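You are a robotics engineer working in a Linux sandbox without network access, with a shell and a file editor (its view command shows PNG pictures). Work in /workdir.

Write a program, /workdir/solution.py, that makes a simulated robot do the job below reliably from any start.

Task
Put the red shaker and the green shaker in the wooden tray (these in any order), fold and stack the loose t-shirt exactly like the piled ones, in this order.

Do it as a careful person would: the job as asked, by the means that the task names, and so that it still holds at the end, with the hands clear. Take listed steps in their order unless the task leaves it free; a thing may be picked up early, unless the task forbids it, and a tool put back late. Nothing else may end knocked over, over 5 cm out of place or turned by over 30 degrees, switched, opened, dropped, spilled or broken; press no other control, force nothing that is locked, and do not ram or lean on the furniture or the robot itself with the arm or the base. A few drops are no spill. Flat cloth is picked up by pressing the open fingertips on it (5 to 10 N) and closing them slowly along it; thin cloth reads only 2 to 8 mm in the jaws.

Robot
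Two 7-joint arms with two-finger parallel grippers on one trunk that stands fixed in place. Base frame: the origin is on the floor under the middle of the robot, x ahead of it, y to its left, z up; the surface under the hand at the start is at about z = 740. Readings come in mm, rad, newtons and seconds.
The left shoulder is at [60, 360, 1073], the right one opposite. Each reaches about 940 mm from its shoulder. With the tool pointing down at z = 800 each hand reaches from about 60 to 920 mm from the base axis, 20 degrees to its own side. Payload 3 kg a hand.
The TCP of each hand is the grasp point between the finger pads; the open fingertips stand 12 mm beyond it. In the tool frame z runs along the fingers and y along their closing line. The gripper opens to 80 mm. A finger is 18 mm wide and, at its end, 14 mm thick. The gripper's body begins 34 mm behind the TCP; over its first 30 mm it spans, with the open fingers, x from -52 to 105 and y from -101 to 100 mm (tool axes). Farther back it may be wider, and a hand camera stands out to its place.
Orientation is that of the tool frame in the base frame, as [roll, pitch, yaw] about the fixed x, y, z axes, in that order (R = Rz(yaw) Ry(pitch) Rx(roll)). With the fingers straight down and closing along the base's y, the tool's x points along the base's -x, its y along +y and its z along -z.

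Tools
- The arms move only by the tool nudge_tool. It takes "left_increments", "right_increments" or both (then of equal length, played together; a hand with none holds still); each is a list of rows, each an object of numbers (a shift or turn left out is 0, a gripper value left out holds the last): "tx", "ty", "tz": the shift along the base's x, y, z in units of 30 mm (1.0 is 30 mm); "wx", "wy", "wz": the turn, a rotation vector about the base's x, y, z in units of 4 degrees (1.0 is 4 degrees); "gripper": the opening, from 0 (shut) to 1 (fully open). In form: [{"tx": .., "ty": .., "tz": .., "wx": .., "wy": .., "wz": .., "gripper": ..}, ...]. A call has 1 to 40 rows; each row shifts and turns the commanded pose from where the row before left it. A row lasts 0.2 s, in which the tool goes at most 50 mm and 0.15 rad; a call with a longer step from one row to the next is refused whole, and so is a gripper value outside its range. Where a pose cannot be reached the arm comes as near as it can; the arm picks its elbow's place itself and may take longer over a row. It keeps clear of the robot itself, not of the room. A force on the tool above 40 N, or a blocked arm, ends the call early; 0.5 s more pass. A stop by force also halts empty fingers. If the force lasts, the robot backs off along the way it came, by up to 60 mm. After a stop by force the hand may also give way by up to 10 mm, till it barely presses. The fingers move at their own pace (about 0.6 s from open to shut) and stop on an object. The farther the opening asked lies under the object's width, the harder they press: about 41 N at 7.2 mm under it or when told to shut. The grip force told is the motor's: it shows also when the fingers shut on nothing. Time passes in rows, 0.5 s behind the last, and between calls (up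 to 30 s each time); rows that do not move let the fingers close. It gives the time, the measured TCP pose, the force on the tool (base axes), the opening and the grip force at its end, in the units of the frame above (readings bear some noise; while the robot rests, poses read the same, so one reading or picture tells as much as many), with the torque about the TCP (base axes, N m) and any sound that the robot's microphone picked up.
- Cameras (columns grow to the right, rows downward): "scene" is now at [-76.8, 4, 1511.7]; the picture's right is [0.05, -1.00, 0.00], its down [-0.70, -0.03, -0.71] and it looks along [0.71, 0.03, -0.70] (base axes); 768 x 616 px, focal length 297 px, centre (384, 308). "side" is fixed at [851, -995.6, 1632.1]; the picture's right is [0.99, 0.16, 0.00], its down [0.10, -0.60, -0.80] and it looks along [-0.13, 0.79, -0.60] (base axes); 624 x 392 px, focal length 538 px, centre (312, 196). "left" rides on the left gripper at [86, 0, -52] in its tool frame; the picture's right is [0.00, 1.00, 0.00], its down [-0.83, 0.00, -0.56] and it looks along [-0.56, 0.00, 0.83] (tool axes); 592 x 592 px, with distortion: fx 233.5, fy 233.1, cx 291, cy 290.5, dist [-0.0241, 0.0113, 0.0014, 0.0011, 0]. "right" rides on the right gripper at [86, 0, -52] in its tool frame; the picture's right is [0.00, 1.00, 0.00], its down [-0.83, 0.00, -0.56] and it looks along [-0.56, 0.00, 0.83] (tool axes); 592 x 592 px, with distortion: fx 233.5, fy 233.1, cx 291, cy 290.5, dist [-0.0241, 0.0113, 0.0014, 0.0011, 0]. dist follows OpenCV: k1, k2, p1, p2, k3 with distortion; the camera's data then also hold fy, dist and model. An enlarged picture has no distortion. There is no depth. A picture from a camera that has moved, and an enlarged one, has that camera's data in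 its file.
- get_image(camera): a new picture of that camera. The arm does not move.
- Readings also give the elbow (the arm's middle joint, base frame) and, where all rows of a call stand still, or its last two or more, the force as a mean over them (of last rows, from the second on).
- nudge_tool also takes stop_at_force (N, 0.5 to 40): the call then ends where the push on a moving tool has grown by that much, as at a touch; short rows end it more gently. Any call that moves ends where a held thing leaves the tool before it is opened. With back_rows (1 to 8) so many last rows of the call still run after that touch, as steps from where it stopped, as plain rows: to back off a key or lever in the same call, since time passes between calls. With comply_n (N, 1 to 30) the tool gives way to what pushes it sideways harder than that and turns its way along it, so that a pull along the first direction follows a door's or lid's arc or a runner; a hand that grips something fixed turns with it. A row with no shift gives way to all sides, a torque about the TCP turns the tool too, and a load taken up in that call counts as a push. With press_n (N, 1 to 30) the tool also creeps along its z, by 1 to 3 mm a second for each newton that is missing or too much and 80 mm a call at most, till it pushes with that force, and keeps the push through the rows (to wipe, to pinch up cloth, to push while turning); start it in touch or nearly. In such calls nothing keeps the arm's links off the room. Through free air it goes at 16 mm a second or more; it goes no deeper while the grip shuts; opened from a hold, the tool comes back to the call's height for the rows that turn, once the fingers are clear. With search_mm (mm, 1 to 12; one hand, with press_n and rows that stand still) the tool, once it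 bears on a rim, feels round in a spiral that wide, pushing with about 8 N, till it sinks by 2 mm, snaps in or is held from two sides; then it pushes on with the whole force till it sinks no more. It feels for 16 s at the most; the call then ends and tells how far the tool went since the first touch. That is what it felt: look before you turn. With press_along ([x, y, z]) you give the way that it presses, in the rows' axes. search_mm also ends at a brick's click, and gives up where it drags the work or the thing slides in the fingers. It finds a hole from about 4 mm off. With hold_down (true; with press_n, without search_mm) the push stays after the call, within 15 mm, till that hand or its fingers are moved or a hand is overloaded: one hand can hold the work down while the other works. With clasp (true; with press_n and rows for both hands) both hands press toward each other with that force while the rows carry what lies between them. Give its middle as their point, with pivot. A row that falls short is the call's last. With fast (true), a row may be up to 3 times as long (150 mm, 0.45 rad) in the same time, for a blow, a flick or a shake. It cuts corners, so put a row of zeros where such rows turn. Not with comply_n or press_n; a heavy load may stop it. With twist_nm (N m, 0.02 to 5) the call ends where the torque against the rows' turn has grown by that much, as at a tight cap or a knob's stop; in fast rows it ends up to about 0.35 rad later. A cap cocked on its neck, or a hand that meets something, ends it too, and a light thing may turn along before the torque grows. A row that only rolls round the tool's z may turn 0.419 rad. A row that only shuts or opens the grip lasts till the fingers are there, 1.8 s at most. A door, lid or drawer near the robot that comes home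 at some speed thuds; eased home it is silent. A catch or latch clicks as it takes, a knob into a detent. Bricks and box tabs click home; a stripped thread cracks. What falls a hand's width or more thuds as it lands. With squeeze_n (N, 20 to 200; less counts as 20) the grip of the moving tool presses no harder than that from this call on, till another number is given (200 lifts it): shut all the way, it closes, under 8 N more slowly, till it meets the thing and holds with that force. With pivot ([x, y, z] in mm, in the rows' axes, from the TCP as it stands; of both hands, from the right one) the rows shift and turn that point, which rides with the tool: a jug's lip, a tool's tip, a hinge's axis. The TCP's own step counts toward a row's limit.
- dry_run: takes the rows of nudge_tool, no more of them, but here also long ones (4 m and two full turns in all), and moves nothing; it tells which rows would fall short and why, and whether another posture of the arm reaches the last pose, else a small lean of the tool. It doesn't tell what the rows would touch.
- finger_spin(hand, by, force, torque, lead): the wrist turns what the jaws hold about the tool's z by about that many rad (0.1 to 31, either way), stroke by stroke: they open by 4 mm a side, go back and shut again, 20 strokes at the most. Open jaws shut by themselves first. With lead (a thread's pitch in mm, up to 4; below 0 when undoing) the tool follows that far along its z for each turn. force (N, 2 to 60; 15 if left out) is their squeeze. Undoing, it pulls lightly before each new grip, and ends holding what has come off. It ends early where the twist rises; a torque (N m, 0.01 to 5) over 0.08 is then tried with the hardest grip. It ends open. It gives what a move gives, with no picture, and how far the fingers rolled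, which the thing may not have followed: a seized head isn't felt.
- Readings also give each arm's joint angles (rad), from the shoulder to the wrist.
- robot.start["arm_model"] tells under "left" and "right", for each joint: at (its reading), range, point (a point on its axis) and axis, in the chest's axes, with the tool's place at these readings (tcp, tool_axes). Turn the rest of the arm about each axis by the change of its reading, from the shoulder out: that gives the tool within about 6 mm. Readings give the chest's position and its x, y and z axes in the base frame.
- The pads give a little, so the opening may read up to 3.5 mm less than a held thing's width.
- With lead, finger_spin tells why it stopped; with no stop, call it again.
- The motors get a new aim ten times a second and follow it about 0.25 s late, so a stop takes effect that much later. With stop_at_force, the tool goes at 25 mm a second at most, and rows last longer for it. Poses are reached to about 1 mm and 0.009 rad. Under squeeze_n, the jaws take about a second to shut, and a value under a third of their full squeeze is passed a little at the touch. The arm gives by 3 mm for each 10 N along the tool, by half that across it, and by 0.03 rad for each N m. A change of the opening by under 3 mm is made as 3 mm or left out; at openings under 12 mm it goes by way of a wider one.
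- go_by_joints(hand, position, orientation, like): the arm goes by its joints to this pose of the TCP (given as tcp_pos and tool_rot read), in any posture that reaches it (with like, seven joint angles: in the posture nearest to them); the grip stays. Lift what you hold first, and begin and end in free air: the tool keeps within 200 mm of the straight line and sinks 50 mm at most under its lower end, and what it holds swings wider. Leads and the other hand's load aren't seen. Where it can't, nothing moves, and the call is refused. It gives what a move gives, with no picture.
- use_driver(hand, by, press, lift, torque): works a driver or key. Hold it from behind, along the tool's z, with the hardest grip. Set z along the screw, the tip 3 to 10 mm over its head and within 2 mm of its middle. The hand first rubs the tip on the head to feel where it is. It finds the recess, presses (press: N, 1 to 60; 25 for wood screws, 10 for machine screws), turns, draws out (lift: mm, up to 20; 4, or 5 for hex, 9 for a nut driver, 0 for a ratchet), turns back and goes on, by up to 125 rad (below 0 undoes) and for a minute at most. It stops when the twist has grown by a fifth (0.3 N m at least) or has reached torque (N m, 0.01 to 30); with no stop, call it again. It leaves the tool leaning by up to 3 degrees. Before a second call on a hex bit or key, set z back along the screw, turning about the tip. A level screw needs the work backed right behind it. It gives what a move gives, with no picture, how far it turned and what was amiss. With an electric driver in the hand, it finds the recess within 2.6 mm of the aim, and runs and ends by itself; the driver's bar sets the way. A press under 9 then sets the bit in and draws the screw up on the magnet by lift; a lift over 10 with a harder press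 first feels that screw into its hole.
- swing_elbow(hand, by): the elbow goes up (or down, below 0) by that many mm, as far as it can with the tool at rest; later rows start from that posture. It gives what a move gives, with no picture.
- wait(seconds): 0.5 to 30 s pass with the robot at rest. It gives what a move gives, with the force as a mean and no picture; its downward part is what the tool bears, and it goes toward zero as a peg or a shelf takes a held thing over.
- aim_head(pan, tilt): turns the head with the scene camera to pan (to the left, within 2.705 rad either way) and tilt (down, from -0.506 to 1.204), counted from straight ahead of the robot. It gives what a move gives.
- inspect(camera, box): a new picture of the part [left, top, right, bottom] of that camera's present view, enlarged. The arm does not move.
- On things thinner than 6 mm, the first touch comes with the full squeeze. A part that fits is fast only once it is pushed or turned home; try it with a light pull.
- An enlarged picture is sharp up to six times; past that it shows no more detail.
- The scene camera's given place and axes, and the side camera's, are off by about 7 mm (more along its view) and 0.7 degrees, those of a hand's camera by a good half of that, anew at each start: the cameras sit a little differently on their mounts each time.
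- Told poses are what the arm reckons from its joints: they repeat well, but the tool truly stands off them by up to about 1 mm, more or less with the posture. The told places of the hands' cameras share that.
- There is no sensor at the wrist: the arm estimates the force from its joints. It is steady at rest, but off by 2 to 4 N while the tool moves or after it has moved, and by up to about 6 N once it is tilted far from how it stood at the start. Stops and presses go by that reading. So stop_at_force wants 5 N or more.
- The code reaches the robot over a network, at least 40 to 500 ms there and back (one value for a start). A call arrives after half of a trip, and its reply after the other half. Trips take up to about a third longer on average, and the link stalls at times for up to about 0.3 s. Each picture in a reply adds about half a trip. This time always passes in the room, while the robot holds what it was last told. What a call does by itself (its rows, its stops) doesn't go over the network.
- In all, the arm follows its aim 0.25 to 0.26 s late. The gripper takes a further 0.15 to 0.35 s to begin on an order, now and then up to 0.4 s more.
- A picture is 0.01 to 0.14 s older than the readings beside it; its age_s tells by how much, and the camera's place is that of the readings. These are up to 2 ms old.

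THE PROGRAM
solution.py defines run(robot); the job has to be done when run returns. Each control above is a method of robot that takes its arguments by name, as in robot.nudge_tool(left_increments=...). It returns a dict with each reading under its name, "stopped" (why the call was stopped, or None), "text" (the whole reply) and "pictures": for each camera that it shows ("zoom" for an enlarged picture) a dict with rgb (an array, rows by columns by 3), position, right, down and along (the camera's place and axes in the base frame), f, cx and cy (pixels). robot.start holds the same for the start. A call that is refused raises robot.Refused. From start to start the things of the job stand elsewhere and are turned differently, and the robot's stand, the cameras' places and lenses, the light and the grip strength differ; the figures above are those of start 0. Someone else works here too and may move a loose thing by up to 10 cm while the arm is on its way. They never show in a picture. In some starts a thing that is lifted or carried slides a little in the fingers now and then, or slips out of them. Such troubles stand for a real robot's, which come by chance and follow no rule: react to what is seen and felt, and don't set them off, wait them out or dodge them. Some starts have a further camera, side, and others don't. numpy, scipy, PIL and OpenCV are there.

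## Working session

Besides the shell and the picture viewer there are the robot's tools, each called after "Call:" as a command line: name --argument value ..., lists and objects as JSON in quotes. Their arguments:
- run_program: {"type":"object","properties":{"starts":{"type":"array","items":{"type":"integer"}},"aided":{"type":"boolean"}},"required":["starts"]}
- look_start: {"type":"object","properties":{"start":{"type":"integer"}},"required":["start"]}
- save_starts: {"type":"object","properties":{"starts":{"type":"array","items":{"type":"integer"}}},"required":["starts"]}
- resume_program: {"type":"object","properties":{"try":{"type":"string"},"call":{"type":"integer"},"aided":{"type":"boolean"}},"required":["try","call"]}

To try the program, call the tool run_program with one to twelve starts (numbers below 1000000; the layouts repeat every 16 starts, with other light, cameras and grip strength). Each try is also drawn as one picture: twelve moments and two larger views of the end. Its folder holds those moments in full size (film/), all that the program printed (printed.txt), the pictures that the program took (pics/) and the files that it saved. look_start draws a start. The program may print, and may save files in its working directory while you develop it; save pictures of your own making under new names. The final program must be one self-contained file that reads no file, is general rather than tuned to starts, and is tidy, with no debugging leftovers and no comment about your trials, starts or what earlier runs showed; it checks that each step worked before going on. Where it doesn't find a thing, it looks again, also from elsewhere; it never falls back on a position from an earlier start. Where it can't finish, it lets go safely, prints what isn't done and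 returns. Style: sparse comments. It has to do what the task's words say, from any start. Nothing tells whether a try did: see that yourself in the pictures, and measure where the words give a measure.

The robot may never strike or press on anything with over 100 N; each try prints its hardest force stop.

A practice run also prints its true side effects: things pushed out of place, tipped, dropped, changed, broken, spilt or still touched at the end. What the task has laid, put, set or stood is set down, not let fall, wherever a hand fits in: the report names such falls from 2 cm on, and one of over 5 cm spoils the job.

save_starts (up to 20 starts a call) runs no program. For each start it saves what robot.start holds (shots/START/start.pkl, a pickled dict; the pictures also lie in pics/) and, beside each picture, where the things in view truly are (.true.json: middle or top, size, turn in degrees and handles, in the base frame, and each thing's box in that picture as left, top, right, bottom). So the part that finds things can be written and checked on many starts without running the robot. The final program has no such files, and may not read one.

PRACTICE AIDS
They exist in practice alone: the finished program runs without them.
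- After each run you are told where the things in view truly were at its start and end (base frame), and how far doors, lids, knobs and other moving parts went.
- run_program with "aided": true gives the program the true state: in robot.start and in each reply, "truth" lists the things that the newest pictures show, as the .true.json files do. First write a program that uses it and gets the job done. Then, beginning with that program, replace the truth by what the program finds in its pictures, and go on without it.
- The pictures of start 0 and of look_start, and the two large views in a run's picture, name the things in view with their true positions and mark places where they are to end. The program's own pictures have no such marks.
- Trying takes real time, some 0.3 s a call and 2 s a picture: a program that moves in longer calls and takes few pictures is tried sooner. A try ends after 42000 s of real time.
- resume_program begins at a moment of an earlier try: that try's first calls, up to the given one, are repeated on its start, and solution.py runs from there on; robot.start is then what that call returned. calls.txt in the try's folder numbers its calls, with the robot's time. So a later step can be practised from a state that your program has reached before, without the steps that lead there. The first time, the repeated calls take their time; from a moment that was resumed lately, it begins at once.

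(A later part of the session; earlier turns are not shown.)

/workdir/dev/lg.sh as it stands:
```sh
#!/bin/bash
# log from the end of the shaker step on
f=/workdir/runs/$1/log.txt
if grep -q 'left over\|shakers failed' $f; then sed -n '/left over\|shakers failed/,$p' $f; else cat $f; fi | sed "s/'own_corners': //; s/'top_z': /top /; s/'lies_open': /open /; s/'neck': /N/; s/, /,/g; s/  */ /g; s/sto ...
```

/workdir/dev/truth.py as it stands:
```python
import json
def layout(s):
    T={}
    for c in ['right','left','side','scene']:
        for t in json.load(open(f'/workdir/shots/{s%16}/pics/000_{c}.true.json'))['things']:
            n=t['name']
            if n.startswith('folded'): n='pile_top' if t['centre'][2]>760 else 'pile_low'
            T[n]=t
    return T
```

```bash
cd /workdir; for s in 48 35 38 46 40 45; do echo "== $s"; grep -E "\] (pile|STATE|stack |pushed|hanging print|fit)" runs/020_start$s/log.txt | cut -c1-230; done
```

```text
== 48
[135.9|418] pile [ 596.9  -229.27] -0.07755916690401078 [99.4  89.22] 35.0 room -133.67429350055812 597.0985748314648 mark [-55.84   1.28]
[135.9|420] fit any score 309 origin [693.73  66.76] angle 94 matched 0.19 area 40
[201.1|1446] fit any score 791 origin [895.66  76.23] angle 140 matched 0.48 area 94
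[235.3|1854] fit any score 931 origin [494.68 202.65] angle -3 matched 0.57 area 104
[276.3|2342] fit opened score 1305 origin [592.6  384.68] angle -86 matched 0.70 area 132
[298.3|2590] fit hanging score 1397 origin [1018.21  358.62] angle -90 matched 0.90 area 106
[298.3|2590] hanging print 497 [258.65   8.5 ] holds [[4.0, 74.0], [406.0, 74.0]] beyond 17 low edge [-151.67 -152.13 -153.18]
[312.2|2749] fit strip score 1266 origin [574.6 361.2] angle -89 matched 0.99 area 72
[350.6|3318] STATE p34 hang ABCDN [[-14, 39, -195], [-13, -39, -189], [-22, 5, -148], [24, -59, -125], [16, 25, -195]] corners [[-34, -78, -184], [39, -71, -185], [56, 61, -188], [-34, 85, -185]] [6.8, 6.8]
[383.5|3532] stack [4.66 4.96] 0.00 height 29.0 mark [ 6.75 15.13] sides [11.2   2.62] ends [12.03  5.73]
[383.5|3532] pushed back 0.0
== 35
[124.5|453] pile [ 542.82 -404.06] 0.025824011212229585 [99.91 89.67] 35.0 room -312.2012141425778 437.7987858574222 mark [-55.69   1.79]
[124.5|456] fit any score 294 origin [ 557.03 -142.29] angle 98 matched 0.18 area 37
[183.9|1413] fit any score 655 origin [794.08 -83.62] angle 140 matched 0.40 area 96
[212.2|1803] fit any score 746 origin [429.32  52.71] angle 353 matched 0.47 area 100
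[255.8|2242] fit opened score 1310 origin [545.36 308.87] angle -85 matched 0.71 area 133
[277.6|2509] fit hanging score 1331 origin [1022.76  180.92] angle -93 matched 0.85 area 109
[277.6|2509] hanging print 498 [259.72  -1.74] holds [[6.0, 70.0], [400.0, 88.0]] beyond 22 low edge [-150.72 -151.04 -157.74]
[292.0|2692] fit strip score 1297 origin [556.79 185.12] angle -89 matched 0.99 area 72
[328.0|3134] STATE p34 hang ABCDN [[1, 32, -184], [-14, -46, -196], [-33, 1, -150], [17, -38, -142], [24, -1, -194]] corners [[-42, -71, -190], [53, -64, -170], [69, 50, -166], [-24, 77, -180]] [6.1, 6.1]
[358.8|3363] stack [ 5.09 -3.39] 0.02 height 32.0 mark [ 6.56 -7.83] sides [5.41 7.8 ] ends [15.72  8.3 ]
[358.8|3363] pushed back 0.0
== 38
[132.3|461] pile [ 594.65 -158.14] 0.08343450062334282 [99.45 88.91] 37.0 room -62.383956496330555 687.6160435036694 mark [-55.05   1.37]
[132.3|464] fit any score 309 origin [701.88  81.6 ] angle 101 matched 0.19 area 39
[192.5|1438] fit any score 798 origin [879.69 101.74] angle 135 matched 0.48 area 99
[223.3|1810] fit any score 993 origin [496.73 260.72] angle 357 matched 0.60 area 105
[263.0|2272] fit opened score 1351 origin [605.34 435.99] angle -88 matched 0.73 area 134
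[284.7|2525] fit hanging score 1390 origin [1016.87  431.62] angle -91 matched 0.89 area 111
[284.7|2525] hanging print 485 [259.33  -0.21] holds [[9.0, 75.0], [404.0, 80.0]] beyond 20 low edge [-160.23 -157.12 -157.89]
[303.7|2755] fit strip score 1321 origin [583.99 435.05] angle -90 matched 1.00 area 72
[340.4|3396] STATE p34 hang ABCDN [[-15, 34, -191], [-11, -31, -194], [-22, 8, -160], [21, -48, -141], [32, -13, -199]] corners [[-44, 65, -171], [-61, -73, -176], [57, -86, -188], [43, 77, -187]] [6.4, 6.2]
[378.6|3719] stack [ 6.61 -4.23] -0.01 height 27.0 mark [ 11.45 -10.32] sides [6.56 9.36] ends [10.77  8.19]
[378.6|3719] pushed back 0.0
== 46
[125.1|380] pile [ 603.41 -134.96] -0.07748367426149158 [99.87 90.08] 33.0 room -38.48996242293272 692.2709640215965 mark [-56.12   0.64]
[125.1|382] fit any score 300 origin [628.67 107.58] angle 101 matched 0.18 area 38
[186.9|1307] fit any score 753 origin [878.31 124.94] angle 134 matched 0.46 area 95
[221.4|1952] fit any score 1023 origin [490.81 287.45] angle -3 matched 0.62 area 103
[263.1|2419] fit opened score 1226 origin [601.02 436.97] angle -89 matched 0.66 area 129
[285.0|2684] fit hanging score 1377 origin [1019.68  456.43] angle -90 matched 0.88 area 106
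[285.0|2684] hanging print 514 [257.21   5.84] holds [[10.0, 73.0], [405.0, 75.0]] beyond 17 low edge [-149.82 -152.16 -153.84]
[300.7|2855] fit strip score 1299 origin [575.26 459.24] angle -89 matched 1.00 area 72
[338.3|3416] STATE p34 hang ABCDN [[-14, 34, -191], [-11, -34, -182], [-31, -9, -147], [24, -51, -135], [16, 5, -200]] corners [[-32, -72, -179], [42, -79, -185], [39, 69, -182], [-43, 80, -179]] [6.2, 7.0]
[373.1|3614] stack [5.87 6.67] 0.03 height 29.0 mark [11.52 15.83] sides [11.52  2.45] ends [17.49  7.73]
[373.1|3614] pushed back 0.0
== 40
[148.5|444] pile [ 589.36 -136.35] 0.04438139898591331 [99.11 88.98] 36.0 room -43.6792792176784 689.3358328017663 mark [-55.42   1.01]
[148.5|447] fit any score 292 origin [685.58 160.23] angle 100 matched 0.18 area 39
[216.4|1553] fit any score 634 origin [679.04 155.78] angle 37 matched 0.39 area 56
[278.5|2253] fit any score 736 origin [659.3  420.73] angle 304 matched 0.38 area 79
[345.6|3011] fit any score 1180 origin [870.85 402.83] angle 220 matched 0.64 area 111
[379.6|3447] fit any score 1037 origin [463.1  266.02] angle -1 matched 0.63 area 119
[422.8|3782] fit opened score 1247 origin [607.85 425.13] angle -87 matched 0.76 area 140
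[446.3|3942] fit hanging score 1163 origin [1017.19  452.43] angle -89 matched 0.83 area 109
[446.3|3942] hanging print 0  holds [[8.0, 75.0], [412.0, 69.0]] beyond 19 low edge [-156.92 -157.67 -158.02]
[461.9|4076] fit opened score 892 origin [553.25 448.73] angle -94 matched 0.54 area 106
[483.6|4331] fit hanging score 1281 origin [1025.61  450.45] angle -92 matched 0.82 area 111
[483.6|4331] hanging print 516 [259.96   3.63] holds [[4.0, 67.0], [407.0, 78.0]] beyond 24 low edge [-151.45 -157.17 -160.67]
[498.0|4444] fit strip score 1297 origin [576.19 453.73] angle -89 matched 0.99 area 73
[537.4|4886] STATE p40 hang ABCDN [[-14, 42, -194], [-12, -80, -196], [-16, 7, -165], [21, -54, -112], [9, 5, -198]] corners [[-44, 83, -180], [-34, -104, -183], [38, -97, -156], [38, 74, -185]] [6.4, 6.4]
[576.5|5112] stack [ 3.28 -1.22] 0.01 height 31.0 mark [4.64 4.12] sides [13.98 24.95] ends [10.16  9.27]
[608.6|5610] fit any score 268 origin [304.21 308.22] angle 22 matched 0.16 area 22
[643.3|6133] fit any score 308 origin [574.13 343.32] angle 108 matched 0.19 area 37
[713.6|6775] fit any score 790 origin [903.65 418.5 ] angle 220 matched 0.49 area 95
[746.0|7141] fit any score 1049 origin [472.67 251.89] angle 1 matched 0.64 area 111
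[788.1|7544] fit opened score 1229 origin [602.64 428.47] angle -88 matched 0.75 area 135
[820.5|7971] fit hanging score 1151 origin [1022.21  451.42] angle -89 matched 0.82 area 104
[820.5|7971] hanging print 0  holds [[10.0, 70.0], [408.0, 64.0]] beyond 23 low edge [-152.33 -148.99 -150.54]
[835.2|8090] fit opened score 918 origin [547.72 449.29] angle -95 matched 0.56 area 102
[857.5|8289] fit hanging score 1230 origin [1020.71  452.51] angle -91 matched 0.79 area 107
[857.5|8289] hanging print 485 [261.01   8.97] holds [[7.0, 71.0], [409.0, 80.0]] beyond 20 low edge [-142.22 -137.63 -147.66]
[871.1|8415] fit strip score 1269 origin [576.83 452.83] angle -90 matched 0.98 area 72
[910.7|8927] STATE p59 hang ABCDN [[-24, 37, -195], [-13, -49, -186], [-16, -5, -141], [27, -68, -115], [28, 1, -200]] corners [[-53, -72, -179], [48, -77, -163], [61, 61, -186], [-33, 75, -191]] [4.4, 6.4]
[947.4|9161] stack [ 5.89 -0.06] -0.00 height 31.0 mark [ 5.64 14.69] sides [5.28 6.41] ends [18.45  7.63]
[947.4|9161] pushed back 0.0
== 45
[120.4|369] pile [ 495.39 -448.95] -0.07254823654830748 [98.53 88.15] 39.0 room -354.8985690983482 387.16525483314433 mark [-55.24   1.67]
[120.4|372] fit any score 297 origin [ 555.45 -155.36] angle 97 matched 0.18 area 38
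[183.4|1444] fit any score 499 origin [1027.25  -24.36] angle 178 matched 0.31 area 59
[215.1|1820] fit any score 865 origin [ 810.2  -136.25] angle 139 matched 0.52 area 102
[278.8|2543] fit any score 448 origin [ 852.  -185.1] angle 119 matched 0.28 area 69
[340.4|3415] fit any score 546 origin [ 859.82 -152.63] angle 127 matched 0.34 area 74
[396.5|3920] fit any score 400 origin [ 803.98 -129.36] angle 134 matched 0.26 area 81
[459.4|4579] fit any score 390 origin [596.79 178.01] angle 265 matched 0.24 area 56
[517.2|5237] fit any score 419 origin [ 587.17 -122.55] angle 46 matched 0.27 area 68
[586.2|6151] fit any score 930 origin [ 844.29 -160.18] angle 123 matched 0.50 area 80
[618.8|6468] fit any score 923 origin [401.39 -21.73] angle 3 matched 0.57 area 116
[659.2|6858] fit opened score 1181 origin [535.94 266.53] angle -83 matched 0.72 area 134
[681.2|7095] fit hanging score 1044 origin [1002.26  162.67] angle -89 matched 0.75 area 102
[681.2|7095] hanging print 0  holds [[23.0, 88.0], [422.0, 79.0]] beyond 24 low edge [-157.52 -156.64 -151.88]
[695.3|7207] fit opened score 796 origin [465.57 162.85] angle -98 matched 0.48 area 93
[716.6|7479] fit hanging score 252 origin [1007.12  163.42] angle -89 matched 0.22 area 83
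[716.6|7479] hanging print 0  holds [[26.0, 84.0], [421.0, 76.0]] beyond 52 low edge [ -95.84 -123.28 -224.99]
[726.9|7580] fit any score 740 origin [366.13 165.34] angle 289 matched 0.44 area 75
[790.3|8234] fit any score 569 origin [ 868.04 -147.45] angle 142 matched 0.34 area 77
[858.6|9269] fit any score 573 origin [ 843.86 -106.19] angle 133 matched 0.35 area 77
[891.6|9657] fit any score 981 origin [421.25  -0.48] angle -2 matched 0.60 area 107
[930.0|10046] fit opened score 1428 origin [534.19 261.49] angle -83 matched 0.79 area 139
[947.6|10182] fit hanging score 1450 origin [1014.39  150.73] angle -90 matched 0.93 area 110
[947.6|10182] hanging print 488 [257.15   1.92] holds [[11.0, 77.0], [406.0, 76.0]] beyond 13 low edge [-158.35 -154.9  -155.74]
[966.2|10391] fit strip score 1299 origin [557.59 153.15] angle -90 matched 0.99 area 73
[986.1|10443] pushed 20 None [0. 0. 0. 0. 0. 0.] r[ 485. -530.  762.] o79.9 f0 F[-0.1  0.2 -1.9]
[998.3|10481] fit strip score 1303 origin [557.75 153.15] angle -90 matched 0.99 area 73
[1026.4|11018] STATE p62 hang ABCDN [[0, 25, -172], [-13, -75, -202], [-32, 12, -140], [20, -35, -131], [15, -9, -193]] corners [[-46, -81, -188], [36, -93, -161], [66, 53, -163], [-20, 76, -107]] [4.8, 6.4]
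[1057.8|11247] stack [ 7.27 -4.86] -0.01 height 30.0 mark [12.02 -4.87] sides [ 4.82 19.35] ends [13.9   4.12]
[1057.8|11247] pushed back 10.835731599805888
```

```bash
cd /workdir && A=""; for s in 48 35 38 46 40 45; do ps=$(grep -B12 "\] stack " runs/020_start$s/log.txt | grep -oE " p[0-9]+ (left|right)" | sed 's/ p//; s/ .*//' | tr '\n' ',' | sed 's/,$//'); echo $s $ps; A="$A 020_start$s:$ps"; done; python dev/stk.py 6 $A | cut -c1-200
```

```text
48 35,36
35 35,36
38 35,36
46 35,36
40 41,42,60,61
45 63,64
ns/020_start48/p35.pkl corners [[-105, -78, 803], [94, -86, 802], [104, 98, 801], [-106, 81, 801]] A,B,N [[97, 39, 786], [90, -44, 788], [106, 20, 783]]  top 814
ns/020_start48/p36.pkl corners [[-105, -78, 803], [94, -86, 802], [104, 98, 801], [-106, 81, 801]] A,B,N [[97, 39, 786], [90, -44, 788], [106, 20, 783]]  top 814
ns/020_start35/p35.pkl corners [[-105, 77, 808], [-97, -88, 796], [103, -90, 812], [96, 95, 793]] A,B,N [[85, 38, 791], [95, -61, 788], [104, -10, 783]]  top 819
ns/020_start35/p36.pkl corners [[-105, 77, 808], [-97, -88, 796], [103, -90, 812], [96, 95, 793]] A,B,N [[85, 38, 791], [95, -61, 788], [104, -10, 783]]  top 819
ns/020_start38/p35.pkl corners [[-98, 79, 804], [-103, -85, 805], [105, -97, 800], [103, 86, 803]] A,B,N [[91, 40, 790], [94, -38, 788], [108, -9, 783]]  top 816
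ns/020_start38/p36.pkl corners [[-98, 79, 804], [-103, -85, 805], [105, -97, 800], [103, 86, 803]] A,B,N [[91, 40, 790], [94, -38, 788], [108, -9, 783]]  top 816
ns/020_start46/p35.pkl corners [[-104, -83, 805], [99, -80, 795], [104, 102, 802], [-100, 89, 804]] A,B,N [[93, 45, 785], [88, -42, 787], [110, 15, 783]]  top 814
ns/020_start46/p36.pkl corners [[-104, -83, 805], [99, -80, 795], [104, 102, 802], [-100, 89, 804]] A,B,N [[93, 45, 785], [88, -42, 787], [110, 15, 783]]  top 814
ns/020_start40/p41.pkl corners [[-105, 87, 805], [-101, -82, 790], [82, -116, 798], [97, 90, 802]] A,B,N [[92, 43, 789], [94, -86, 791], [105, 5, 783]]  top 817
ns/020_start40/p42.pkl corners [[-105, 87, 805], [-101, -82, 790], [82, -116, 798], [97, 90, 802]] A,B,N [[92, 43, 789], [94, -86, 791], [105, 5, 783]]  top 817
ns/020_start40/p60.pkl corners [[-100, 84, 798], [-107, -84, 795], [81, -93, 787], [106, 87, 801]] A,B,N [[97, 39, 785], [84, -56, 797], [110, 5, 784]]  top 824
ns/020_start40/p61.pkl corners [[-100, 84, 798], [-107, -84, 795], [81, -93, 787], [106, 87, 801]] A,B,N [[97, 39, 785], [84, -56, 797], [110, 5, 784]]  top 824
ns/020_start45/p63.pkl corners [[-96, -82, 798], [90, -102, 779], [103, 94, 789], [-96, 95, 791]] A,B,N [[74, 38, 792], [98, -88, 795], [107, -4, 783]]  top 816
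ns/020_start45/p64.pkl corners [[-96, -82, 798], [90, -102, 779], [103, 94, 789], [-96, 95, 791]] A,B,N [[74, 38, 792], [98, -88, 795], [107, -4, 783]]  top 816
```

View /workdir/tmp/m.png

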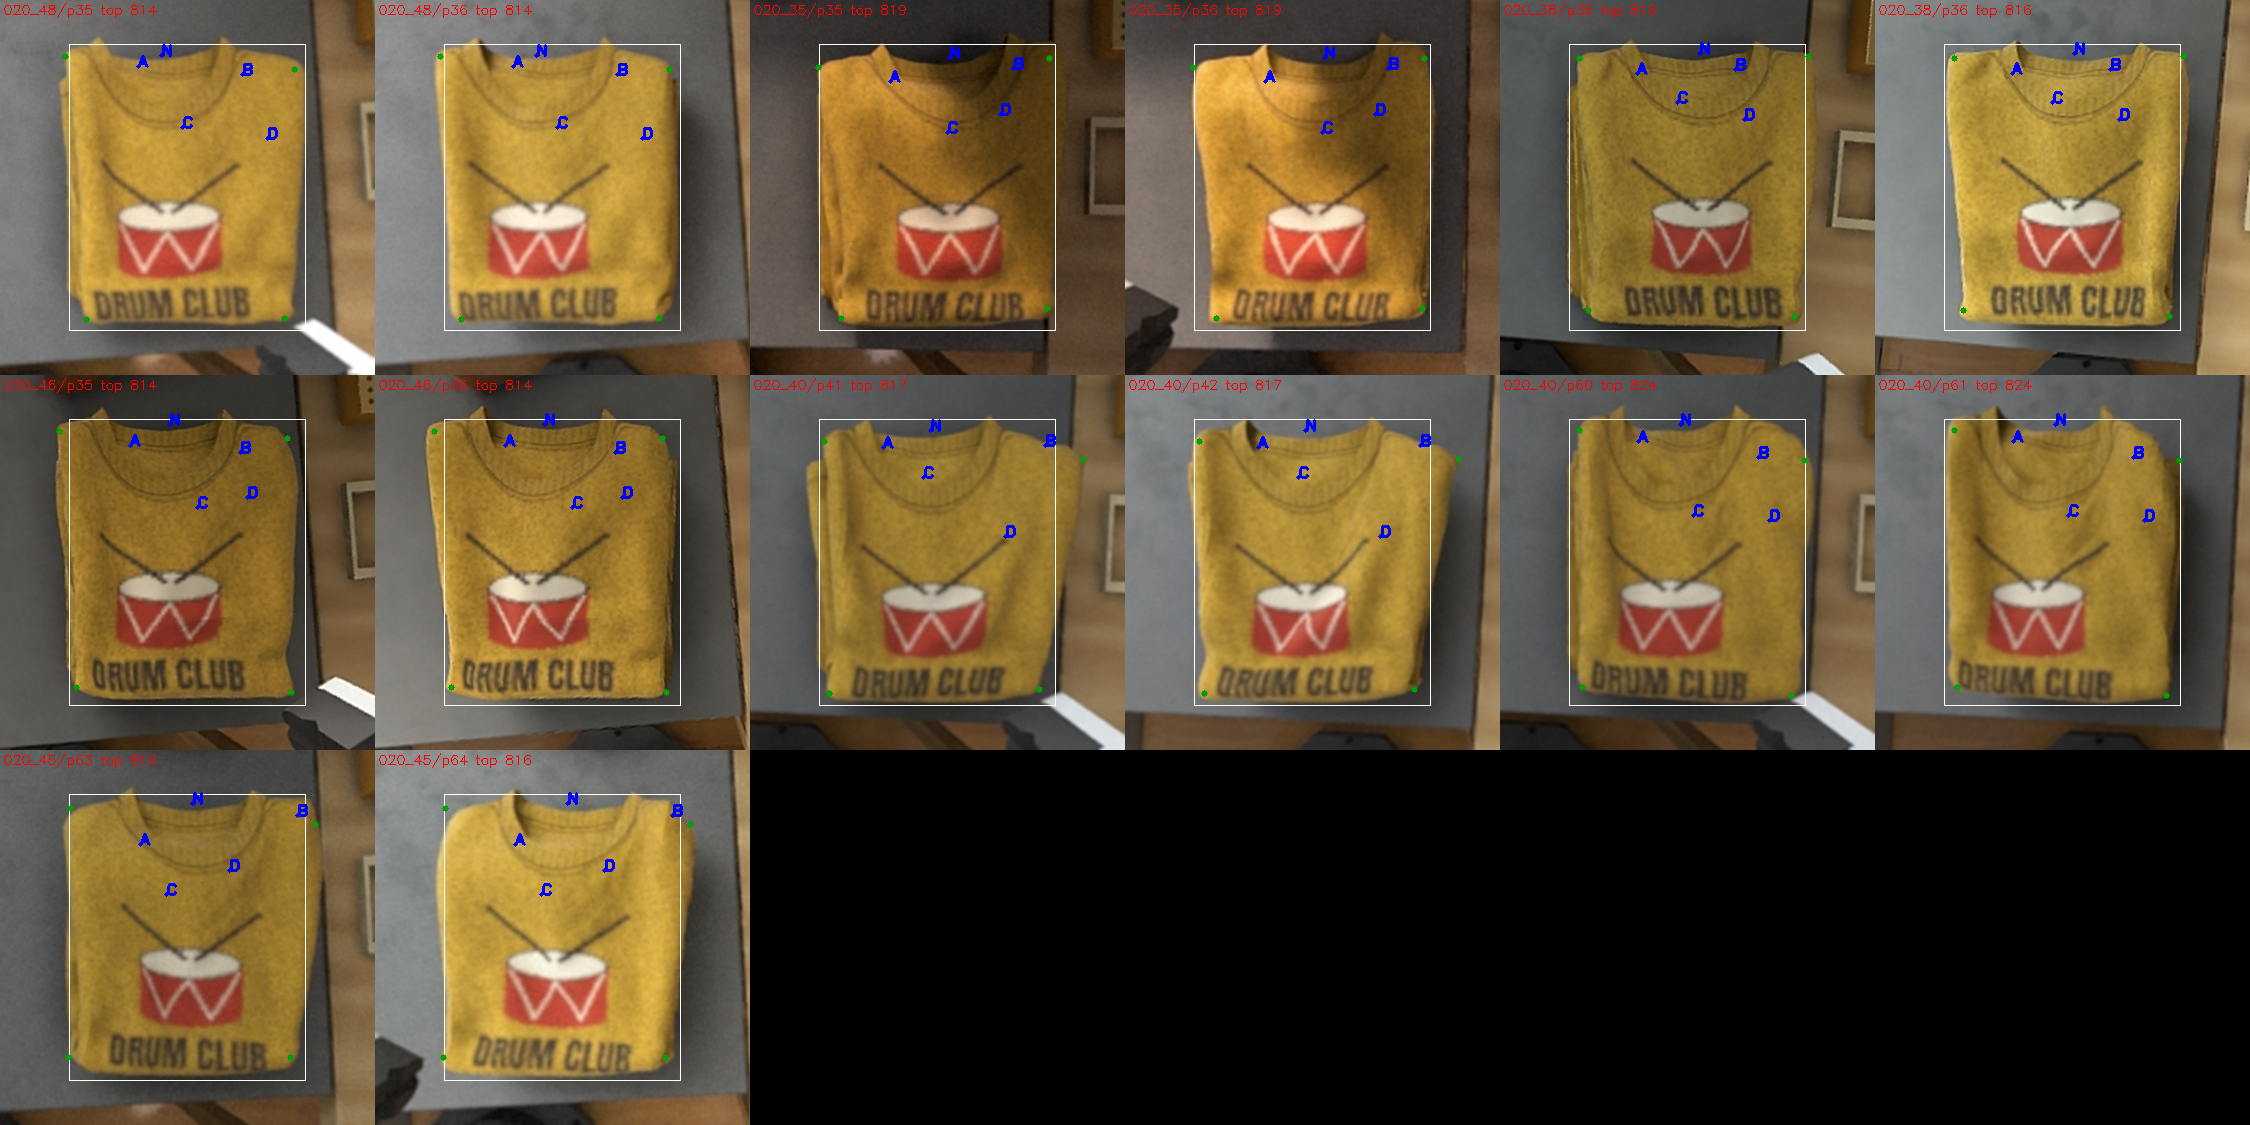

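```bash
cd /workdir && python dev/seq.py 6 2.0 020_start45; dev/lg.sh 020_start45 190 | grep -vE "travel|pressed|follow| down |dry|widths|side -?1|hanging print" | sed 's/array//g' | cut -c1-170 | head -110
```

```text
[102.7|320] left over []
[108.1|335] p21 right {top 813,[[612,-49,741],[585,12,741],[567,50,745],[654,-120,741]],open 0.24,N[607,74,741]}
[116.4|357] p22 right {top 813,[[612,-49,741],[585,12,741],[567,50,745],[654,-120,741]],open 0.24,N[607,74,741]}
[120.4|369] p23 scene {top 813,[[612,-49,741],[585,12,741],[567,50,745],[654,-120,741]],open 0.24,N[607,74,741]}
[120.4|369] pile [ 495.39 -448.95] -0.07254823654830748 [98.53 88.15] 39.0 room -354.8985690983482 387.16525483314433 mark [-55.24 1.67]
[120.4|372] p24 scene {top 813,[[612,-49,741],[585,12,741],[567,50,745],[654,-120,741]],open 0.24,N[607,74,741]}
[120.4|372] fit any score 297 origin [ 555.45 -155.36] angle 97 matched 0.18 area 38
[128.0|390] p25 left {top 813,[[612,-49,741],[585,12,741],[567,50,745],[654,-120,741]],open 0.24,N[607,74,741]}
[128.0|391] tips [([ 679.,-143.]),([ 601.,-143.]),([504.,-80.]),([488., 5.]),([568., 95.]),([632., 71.])] known []
[138.9|565] shut [] l[ 666. -127. 754.] o6.4 f28 F[-1. 1.4 6.7]
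[152.9|925] p26 scene {top 791,[[553,-32,759],[440,-162,744],[479,-151,741],[510,240,744]],open 0.32,N[512,67,742]}
[152.9|925] ends [500. 256.78] [([ 443.,-164.]),([576.,-79.]),([378.,-63.]),([522.,280.])]
[168.2|1168] shut [] l[501. 256. 756.] o4.4 f38 F[ 0.6 -0.7 7.3] r[ 447. -150. 756.] o4.4 f11 F[-0.6 0. 7.1]
[173.1|1291] taut 406.77484838797034 -> 462.5997339024255 l[ 370. 217. 1122.] o4.4 f38 F[ 0.6 -2.7 1.2] r[ 369. -245. 1119.] o4.2 f10 F[-0.1 0.6 -0.3]
[183.4|1443] p27 scene {top 780,[[637,-53,741],[735,-240,758],[682,-220,745],[701,196,749]],open 0.38,N[604,16,746]}
[183.4|1444] fit any score 499 origin [1027.25 -24.36] angle 178 matched 0.31 area 59
[198.4|1595] shut [] l[728. 208. 756.] o3.1 f38 F[-1.5 0.8 9. ] r[ 735. -226. 754.] o2.9 f28 F[-0.8 0.6 8.1]
[204.6|1703] taut 429.97087293783943 -> 460.0 l[ 370. 216. 1122.] o3.1 f39 F[-1.3 -1.6 -2.5] r[ 370. -243. 1122.] o2.9 f28 F[-0.2 1.7 -0.2]
[215.1|1820] p28 scene {top 769,[[539,-21,742],[729,-247,752],[409,-117,749],[677,212,751]],open 0.66,N[489,132,742]}
[215.1|1820] fit any score 865 origin [ 810.2 -136.25] angle 139 matched 0.52 area 102
[215.1|1820] tips [([ 737.,-244.]),([732.,214.]),([690.,230.]),([514.,178.]),([ 410.,-121.]),([ 498.,-132.]),([447.,100.])] known [([457.,-30.]),
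[231.6|1951] shut [] l[458. -31. 755.] o2.6 f4 F[0.9 0.8 7.2]
[245.2|2135] p29 scene {top 782,[[562,-158,749],[418,-49,744],[430,213,743],[527,-56,750]],open 0.4,N[583,169,745]}
[245.2|2135] ends [500. 256.78] [([ 515.,-167.]),([ 586.,-121.]),([419.,-77.]),([402.,-21.]),([426.,208.]),([509.,277.])]
[261.8|2330] shut [] l[500. 256. 756.] o8.8 f5 F[-2.2 0.2 6.9] r[ 521. -153. 753.] o4.4 f13 F[-1. -0.5 7.9]
[267.0|2415] taut 406.98627662950327 -> 474.4993537320499 l[ 370. 224. 1122.] o3.3 f28 F[-0.9 -1.1 -1.2] r[ 370. -250. 1122.] o4.4 f13 F[ 0.5 -0.2 -1.5]
[278.8|2542] p30 scene {top 783,[[702,-247,742],[575,-91,742],[639,194,744],[536,-36,741]],open 0.45,N[630,174,742]}
[278.8|2543] fit any score 448 origin [ 852. -185.1] angle 119 matched 0.28 area 69
[278.8|2543] tips [([749.,231.]),([645.,203.]),([ 730.,-253.]),([510.,-47.])] known [([561., 37.])]
[294.6|2725] shut [] l[562. 36. 756.] o4.0 f12 F[ 0.8 -2. 7.5]
[308.3|2895] p31 scene {top 779,[[480,40,741],[474,-160,742],[560,-38,746],[502,233,744]],open 0.42,N[520,147,742]}
[308.3|2895] ends [500. 256.78] [([ 478.,-162.]),([ 417.,-110.]),([599.,-61.]),([417., 1.]),([632., 39.]),([608.,110.]),([595.,141.]),([559.,120.]),ar
[324.2|3127] shut [] l[500. 257. 756.] o4.8 f38 F[0.1 0.9 7. ] r[ 478. -148. 753.] o3.5 f13 F[ 1.4 -0.7 7.1]
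[330.4|3270] taut 402.78663761733895 -> 481.10121544002436 l[ 371. 228. 1122.] o4.8 f38 F[-2. -3.4 -0.7] r[ 370. -254. 1119.] o3.1 f11 F[-0.6 1.6 -0.5]
[340.4|3415] p32 scene {top 773,[[535,-28,769],[731,-230,761],[508,-52,746],[687,184,745]],open 0.48,N[593,176,742]}
[340.4|3415] fit any score 546 origin [ 859.82 -152.63] angle 127 matched 0.34 area 74
[340.4|3415] tips [([ 748.,-229.]),([498.,-59.]),([740.,252.]),([556.,158.])] known [([540., 26.])]
[352.4|3493] shut [] l[541. 26. 755.] o3.3 f38 F[-1.1 -0.4 5.8]
[366.1|3651] p33 scene {top 783,[[592,-156,760],[483,-74,766],[460,219,746],[551,-59,741]],open 0.36,N[559,162,746]}
[366.1|3651] ends [500. 256.78] [([ 598.,-154.]),([ 478.,-125.]),([417.,-48.]),([448.,176.]),([556.,211.]),([445.,231.]),([509.,295.])]
[379.8|3753] shut [] l[500. 257. 756.] o4.6 f30 F[0.1 1.7 4.5] r[ 590. -142. 754.] o2.6 f38 F[ 0.3 -0.9 8.3]
[386.4|3832] taut 405.789436178396 -> 488.2118848166518 l[ 369. 231. 1122.] o4.6 f31 F[-0.8 -2.9 0. ] r[ 370. -258. 1122.] o2.6 f37 F[ 0.1 3.4 -1.8]
[396.5|3920] p34 scene {top 784,[[721,-262,753],[500,-49,754],[655,248,745],[548,-43,741]],open 0.53,N[628,180,742]}
[396.5|3920] fit any score 400 origin [ 803.98 -129.36] angle 134 matched 0.26 area 81
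[403.8|3934] p35 left {top 784,[[721,-262,753],[500,-49,754],[655,248,745],[548,-43,741]],open 0.53,N[628,180,742]}
[403.8|3934] tips [([ 717.,-256.]),([508.,-49.]),([727.,253.]),([643.,253.]),([581.,152.])] known []
[416.9|4040] shut [] l[531. -47. 758.] o4.0 f35 F[-1.9 -0.5 7.4]
[430.8|4247] p36 scene {top 798,[[381,58,742],[467,282,752],[538,65,741],[482,255,752]],open 0.25,N[482,81,742]}
[430.8|4247] ends [500. 256.78] [([560.,-11.]),([474., -2.]),([381., 63.]),([606., 90.]),([477.,289.])]
[443.7|4384] shut [] l[500. 256. 757.] o8.4 f28 F[ 0.2 -0.4 6.4] r[549. -2. 756.] o2.9 f38 F[-1.8 0.6 5.7]
[449.1|4481] taut 258.953862890958 -> 326.572950734882 l[ 370. 150. 1121.] o8.1 f28 F[ 0.4 -5.1 -2.1] r[ 370. -178. 1120.] o2.9 f38 F[-0.5 3.6 -1.2]
[459.4|4578] p37 scene {top 792,[[510,213,742],[706,184,746],[748,-106,741],[709,140,753]],open 0.37,N[709,-37,742]}
[459.4|4579] fit any score 390 origin [596.79 178.01] angle 265 matched 0.24 area 56
[465.7|4589] p38 left {top 792,[[510,213,742],[706,184,746],[748,-106,741],[709,140,753]],open 0.37,N[709,-37,742]}
[465.7|4589] tips [([ 714.,-168.]),([755.,-97.]),([714.,185.]),([504.,212.])] known []
[476.0|4709] shut [] l[ 711. -145. 758.] o5.1 f32 F[-1.5 1. 6.5]
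[490.2|4936] p39 scene {top 787,[[429,-201,742],[483,-4,741],[489,246,741],[528,-68,741]],open 0.33,N[526,160,742]}
[490.2|4936] ends [500. 256.78] [([ 425.,-198.]),([548.,-73.]),([534.,286.])]
[502.2|5037] shut [] l[500. 257. 753.] o4.4 f38 F[-1.3 0. 9.2] r[ 427. -184. 753.] o3.5 f38 F[-2.6 0.5 9.3]
[506.7|5110] taut 443.88953012978743 -> 490.0 l[ 370. 231. 1123.] o4.4 f38 F[-0.4 -4.7 -1.8] r[ 370. -258. 1122.] o3.5 f38 F[ 1.1 1. -0.4]
[517.2|5237] p40 scene {top 783,[[705,-265,745],[516,-51,757],[707,213,745],[522,-62,741]],open 0.44,N[640,166,742]}
[517.2|5237] fit any score 419 origin [ 587.17 -122.55] angle 46 matched 0.27 area 68
[524.4|5252] p41 left {top 783,[[705,-265,745],[516,-51,757],[707,213,745],[522,-62,741]],open 0.44,N[640,166,742]}
[524.4|5252] tips [([743.,243.]),([600.,141.]),([ 711.,-260.]),([516.,-67.])] known []
[538.8|5464] shut [] l[736. 222. 757.] o4.2 f13 F[-1.4 -1.4 7.1]
[553.1|5686] p42 scene {top 789,[[544,-188,755],[476,-69,771],[495,223,762],[441,-71,752]],open 0.35,N[478,184,763]}
[553.1|5686] ends [500. 256.78] [([ 547.,-185.]),([ 475.,-133.]),([592.,-86.]),([446.,-73.]),([555.,226.]),([517.,296.])]
[566.3|5844] shut [] l[501. 256. 755.] o4.4 f38 F[-1.3 -0.9 7.3] r[ 543. -171. 753.] o3.1 f38 F[-0.5 0.1 7.1]
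[570.7|5960] taut 425.8666198190335 -> 458.22514062757057 l[ 370. 216. 1121.] o4.4 f38 F[-1. -1. -2.7] r[ 371. -242. 1120.] o3.1 f38 F[ 0.3 -0.1 -0.2]
[586.2|6150] p43 scene {top 778,[[717,-253,746],[571,-58,742],[754,171,774],[468,-32,749]],open 0.53,N[612,186,742]}
[586.2|6151] fit any score 930 origin [ 844.29 -160.18] angle 123 matched 0.50 area 80
[601.2|6233] shut [] l[784. 206. 756.] o2.6 f38 F[0.4 0.3 7.5] r[490. -25. 754.] o3.3 f29 F[ 1.6 -0.6 6.7]
[608.2|6357] taut 372.50848554092863 -> 449.56446291609103 l[ 370. 212. 1122.] o2.4 f38 F[ 2. -2.7 -1.6] r[ 370. -238. 1121.] o3.3 f29 F[ 0.3 0.5 -0.2]
[618.8|6468] p44 scene {top 779,[[417,-186,742],[401,130,742],[752,178,752],[698,-249,755]],open 0.75,N[649,4,746]}
[618.8|6468] fit any score 923 origin [401.39 -21.73] angle 3 matched 0.57 area 116
[634.3|6614] shut [] l[416. 113. 755.] o4.0 f13 F[ 0.1 -0.5 7.3] r[ 421. -153. 754.] o3.5 f38 F[0.1 0.3 6.6]
[634.3|6614] hem way 10 55 1.09 460 [ 584.54 -242.88] [535.57 245.17] [400.27 231.59 761.6 0.1 0.03 0. ]
[659.2|6858] p45 scene {top 772,[[374,247,749],[687,278,742],[732,-36,741],[420,-56,741]],open 0.89,N[593,-147,742]}
[659.2|6858] fit opened score 1181 origin [535.94 266.53] angle -83 matched 0.72 area 134
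[676.4|7036] shut [] l[613. 253. 756.] o5.1 f4 F[-2. -0.5 6.9] r[ 622. -134. 754.] o2.0 f29 F[ 1.6 -1.4 6.9]
[681.2|7092] stretched 387.4661431118885 -> 399.4661431118885 {'right': 26.0,'left': 44.0} l[ 697. 142. 1104.] o3.3 f38 F[-1.5 -0.3 -2.7] r[ 699. -257. 1103.] o2.0 f29 F[
[681.2|7095] p46 scene {top 1102,[[671,148,868],[704,167,1033],[748,-146,906],[668,-190,813]],open 0.21,N[693,-263,1070]}
[681.2|7095] fit hanging score 1044 origin [1002.26 162.67] angle -89 matched 0.75 area 102
[695.3|7207] p47 scene {top 785,[[601,152,742],[463,161,746],[587,-144,777],[664,-187,748]],open 0.63,N[419,-266,742]}
[695.3|7207] fit opened score 796 origin [465.57 162.85] angle -98 matched 0.48 area 93
[711.2|7400] shut [] l[526. 144. 755.] o5.5 f5 F[ 2. -1.5 7. ] r[ 480. -232. 755.] o1.8 f38 F[-2.5 -0.6 7.1]
[716.6|7476] stretched 377.90052993129893 -> 395.0 {'right': 26.0,'left': 44.0} l[ 698. 139. 1104.] o3.5 f38 F[ 0.3 -2. -3. ] r[ 697. -256. 1100.] o1.8 f38 F[-0.1 0. -0.2
[716.6|7479] p48 scene {top 1105,[[699,186,1055],[660,74,899],[740,-208,991],[701,-43,785]],open 0.2,N[690,-232,966]}
[716.6|7479] fit hanging score 252 origin [1007.12 163.42] angle -89 matched 0.22 area 83
[726.9|7580] p49 scene {top 784,[[430,185,742],[573,75,742],[512,-207,749],[698,-49,749]],open 0.53,N[513,-234,742]}
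[726.9|7580] fit any score 740 origin [366.13 165.34] angle 289 matched 0.44 area 75
[726.9|7580] tips [([384.,143.]),([436.,190.]),([ 398.,-244.]),([ 466.,-258.]),([ 566.,-216.]),([584., 76.]),([702.,-35.]),([629., 8.])] known [(
[744.3|7766] shut [] l[ 620. -102. 755.] o3.5 f11 F[ 0.1 -1. 7.1]
[758.3|7936] p50 scene {top 775,[[480,32,748],[437,-140,742],[612,-57,741],[473,207,741]],open 0.47,N[481,131,747]}
[758.3|7936] ends [500. 256.78] [([ 442.,-156.]),([370.,-81.]),([608.,-89.]),([660.,-53.]),([596., 91.]),([564.,103.]),([579.,138.]),([532.,137.]),arr
[772.6|8045] shut [] l[500. 257. 754.] o4.8 f38 F[-1.8 -2.1 5.1] r[ 443. -142. 753.] o3.3 f38 F[ 0.4 -1.2 5.7]
[778.5|8125] taut 399.387044469927 -> 460.8361835105751 l[ 370. 217. 1122.] o4.8 f38 F[ 0.9 -2.2 -3.2] r[ 371. -244. 1120.] o3.3 f38 F[-0.8 0.1 -0.1]
[790.3|8233] p51 scene {top 787,[[499,-58,758],[705,-224,757],[477,-45,742],[681,195,745]],open 0.49,N[600,174,742]}
[790.3|8234] fit any score 569 origin [ 868.04 -147.45] angle 142 matched 0.34 area 77
[790.3|8234] tips [([ 733.,-236.]),([478.,-49.]),([765.,215.]),([642.,201.]),([555.,153.]),([733., 21.]),([735., 66.])] known [([673.,169.])]
[807.3|8436] shut [] l[674. 168. 760.] o8.4 f9 F[-1.1 -1.8 7. ]
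[826.0|8753] p52 scene {top 798,[[487,106,741],[488,-119,742],[502,-56,741],[509,263,741]],open 0.33,N[529,88,741]}
[826.0|8754] ends [500. 256.78] [([ 478.,-122.]),([558.,-75.]),([412.,-11.]),([562.,123.]),([576.,254.]),([524.,291.]),([470.,264.])]
[841.2|9007] shut [] l[501. 256. 759.] o5.9 f28 F[-0.1 -0.6 7. ] r[ 483. -108. 753.] o3.7 f9 F[ 0.5 -1.7 8.2]
[847.5|9136] taut 361.6876121708046 -> 447.0835714655665 l[ 370. 211. 1121.] o5.7 f27 F[ 1. -3.4 -2. ] r[ 370. -236. 1120.] o3.5 f9 F[0.4 1.9 0.1]
[858.6|9269] p53 scene {top 781,[[540,20,752],[748,-186,762],[449,-44,743],[709,213,752]],open 0.49,N[560,176,742]}
[858.6|9269] fit any score 573 origin [ 843.86 -106.19] angle 133 matched 0.35 area 77
[873.8|9400] shut [] l[744. 208. 756.] o1.8 f38 F[-0.7 1.9 7. ] r[470. -32. 753.] o3.3 f35 F[ 2.6 -1. 7.6]
[880.0|9532] taut 361.3473601219073 -> 460.0 l[ 371. 216. 1122.] o1.5 f37 F[ 1.3 -3. -0.7] r[ 370. -243. 1121.] o3.1 f35 F[-1. 0.5 -1.1]
[891.6|9657] p54 scene {top 771,[[442,153,745],[402,-157,746],[709,-257,751],[675,203,752]],open 0.68,N[622,-18,747]}
```

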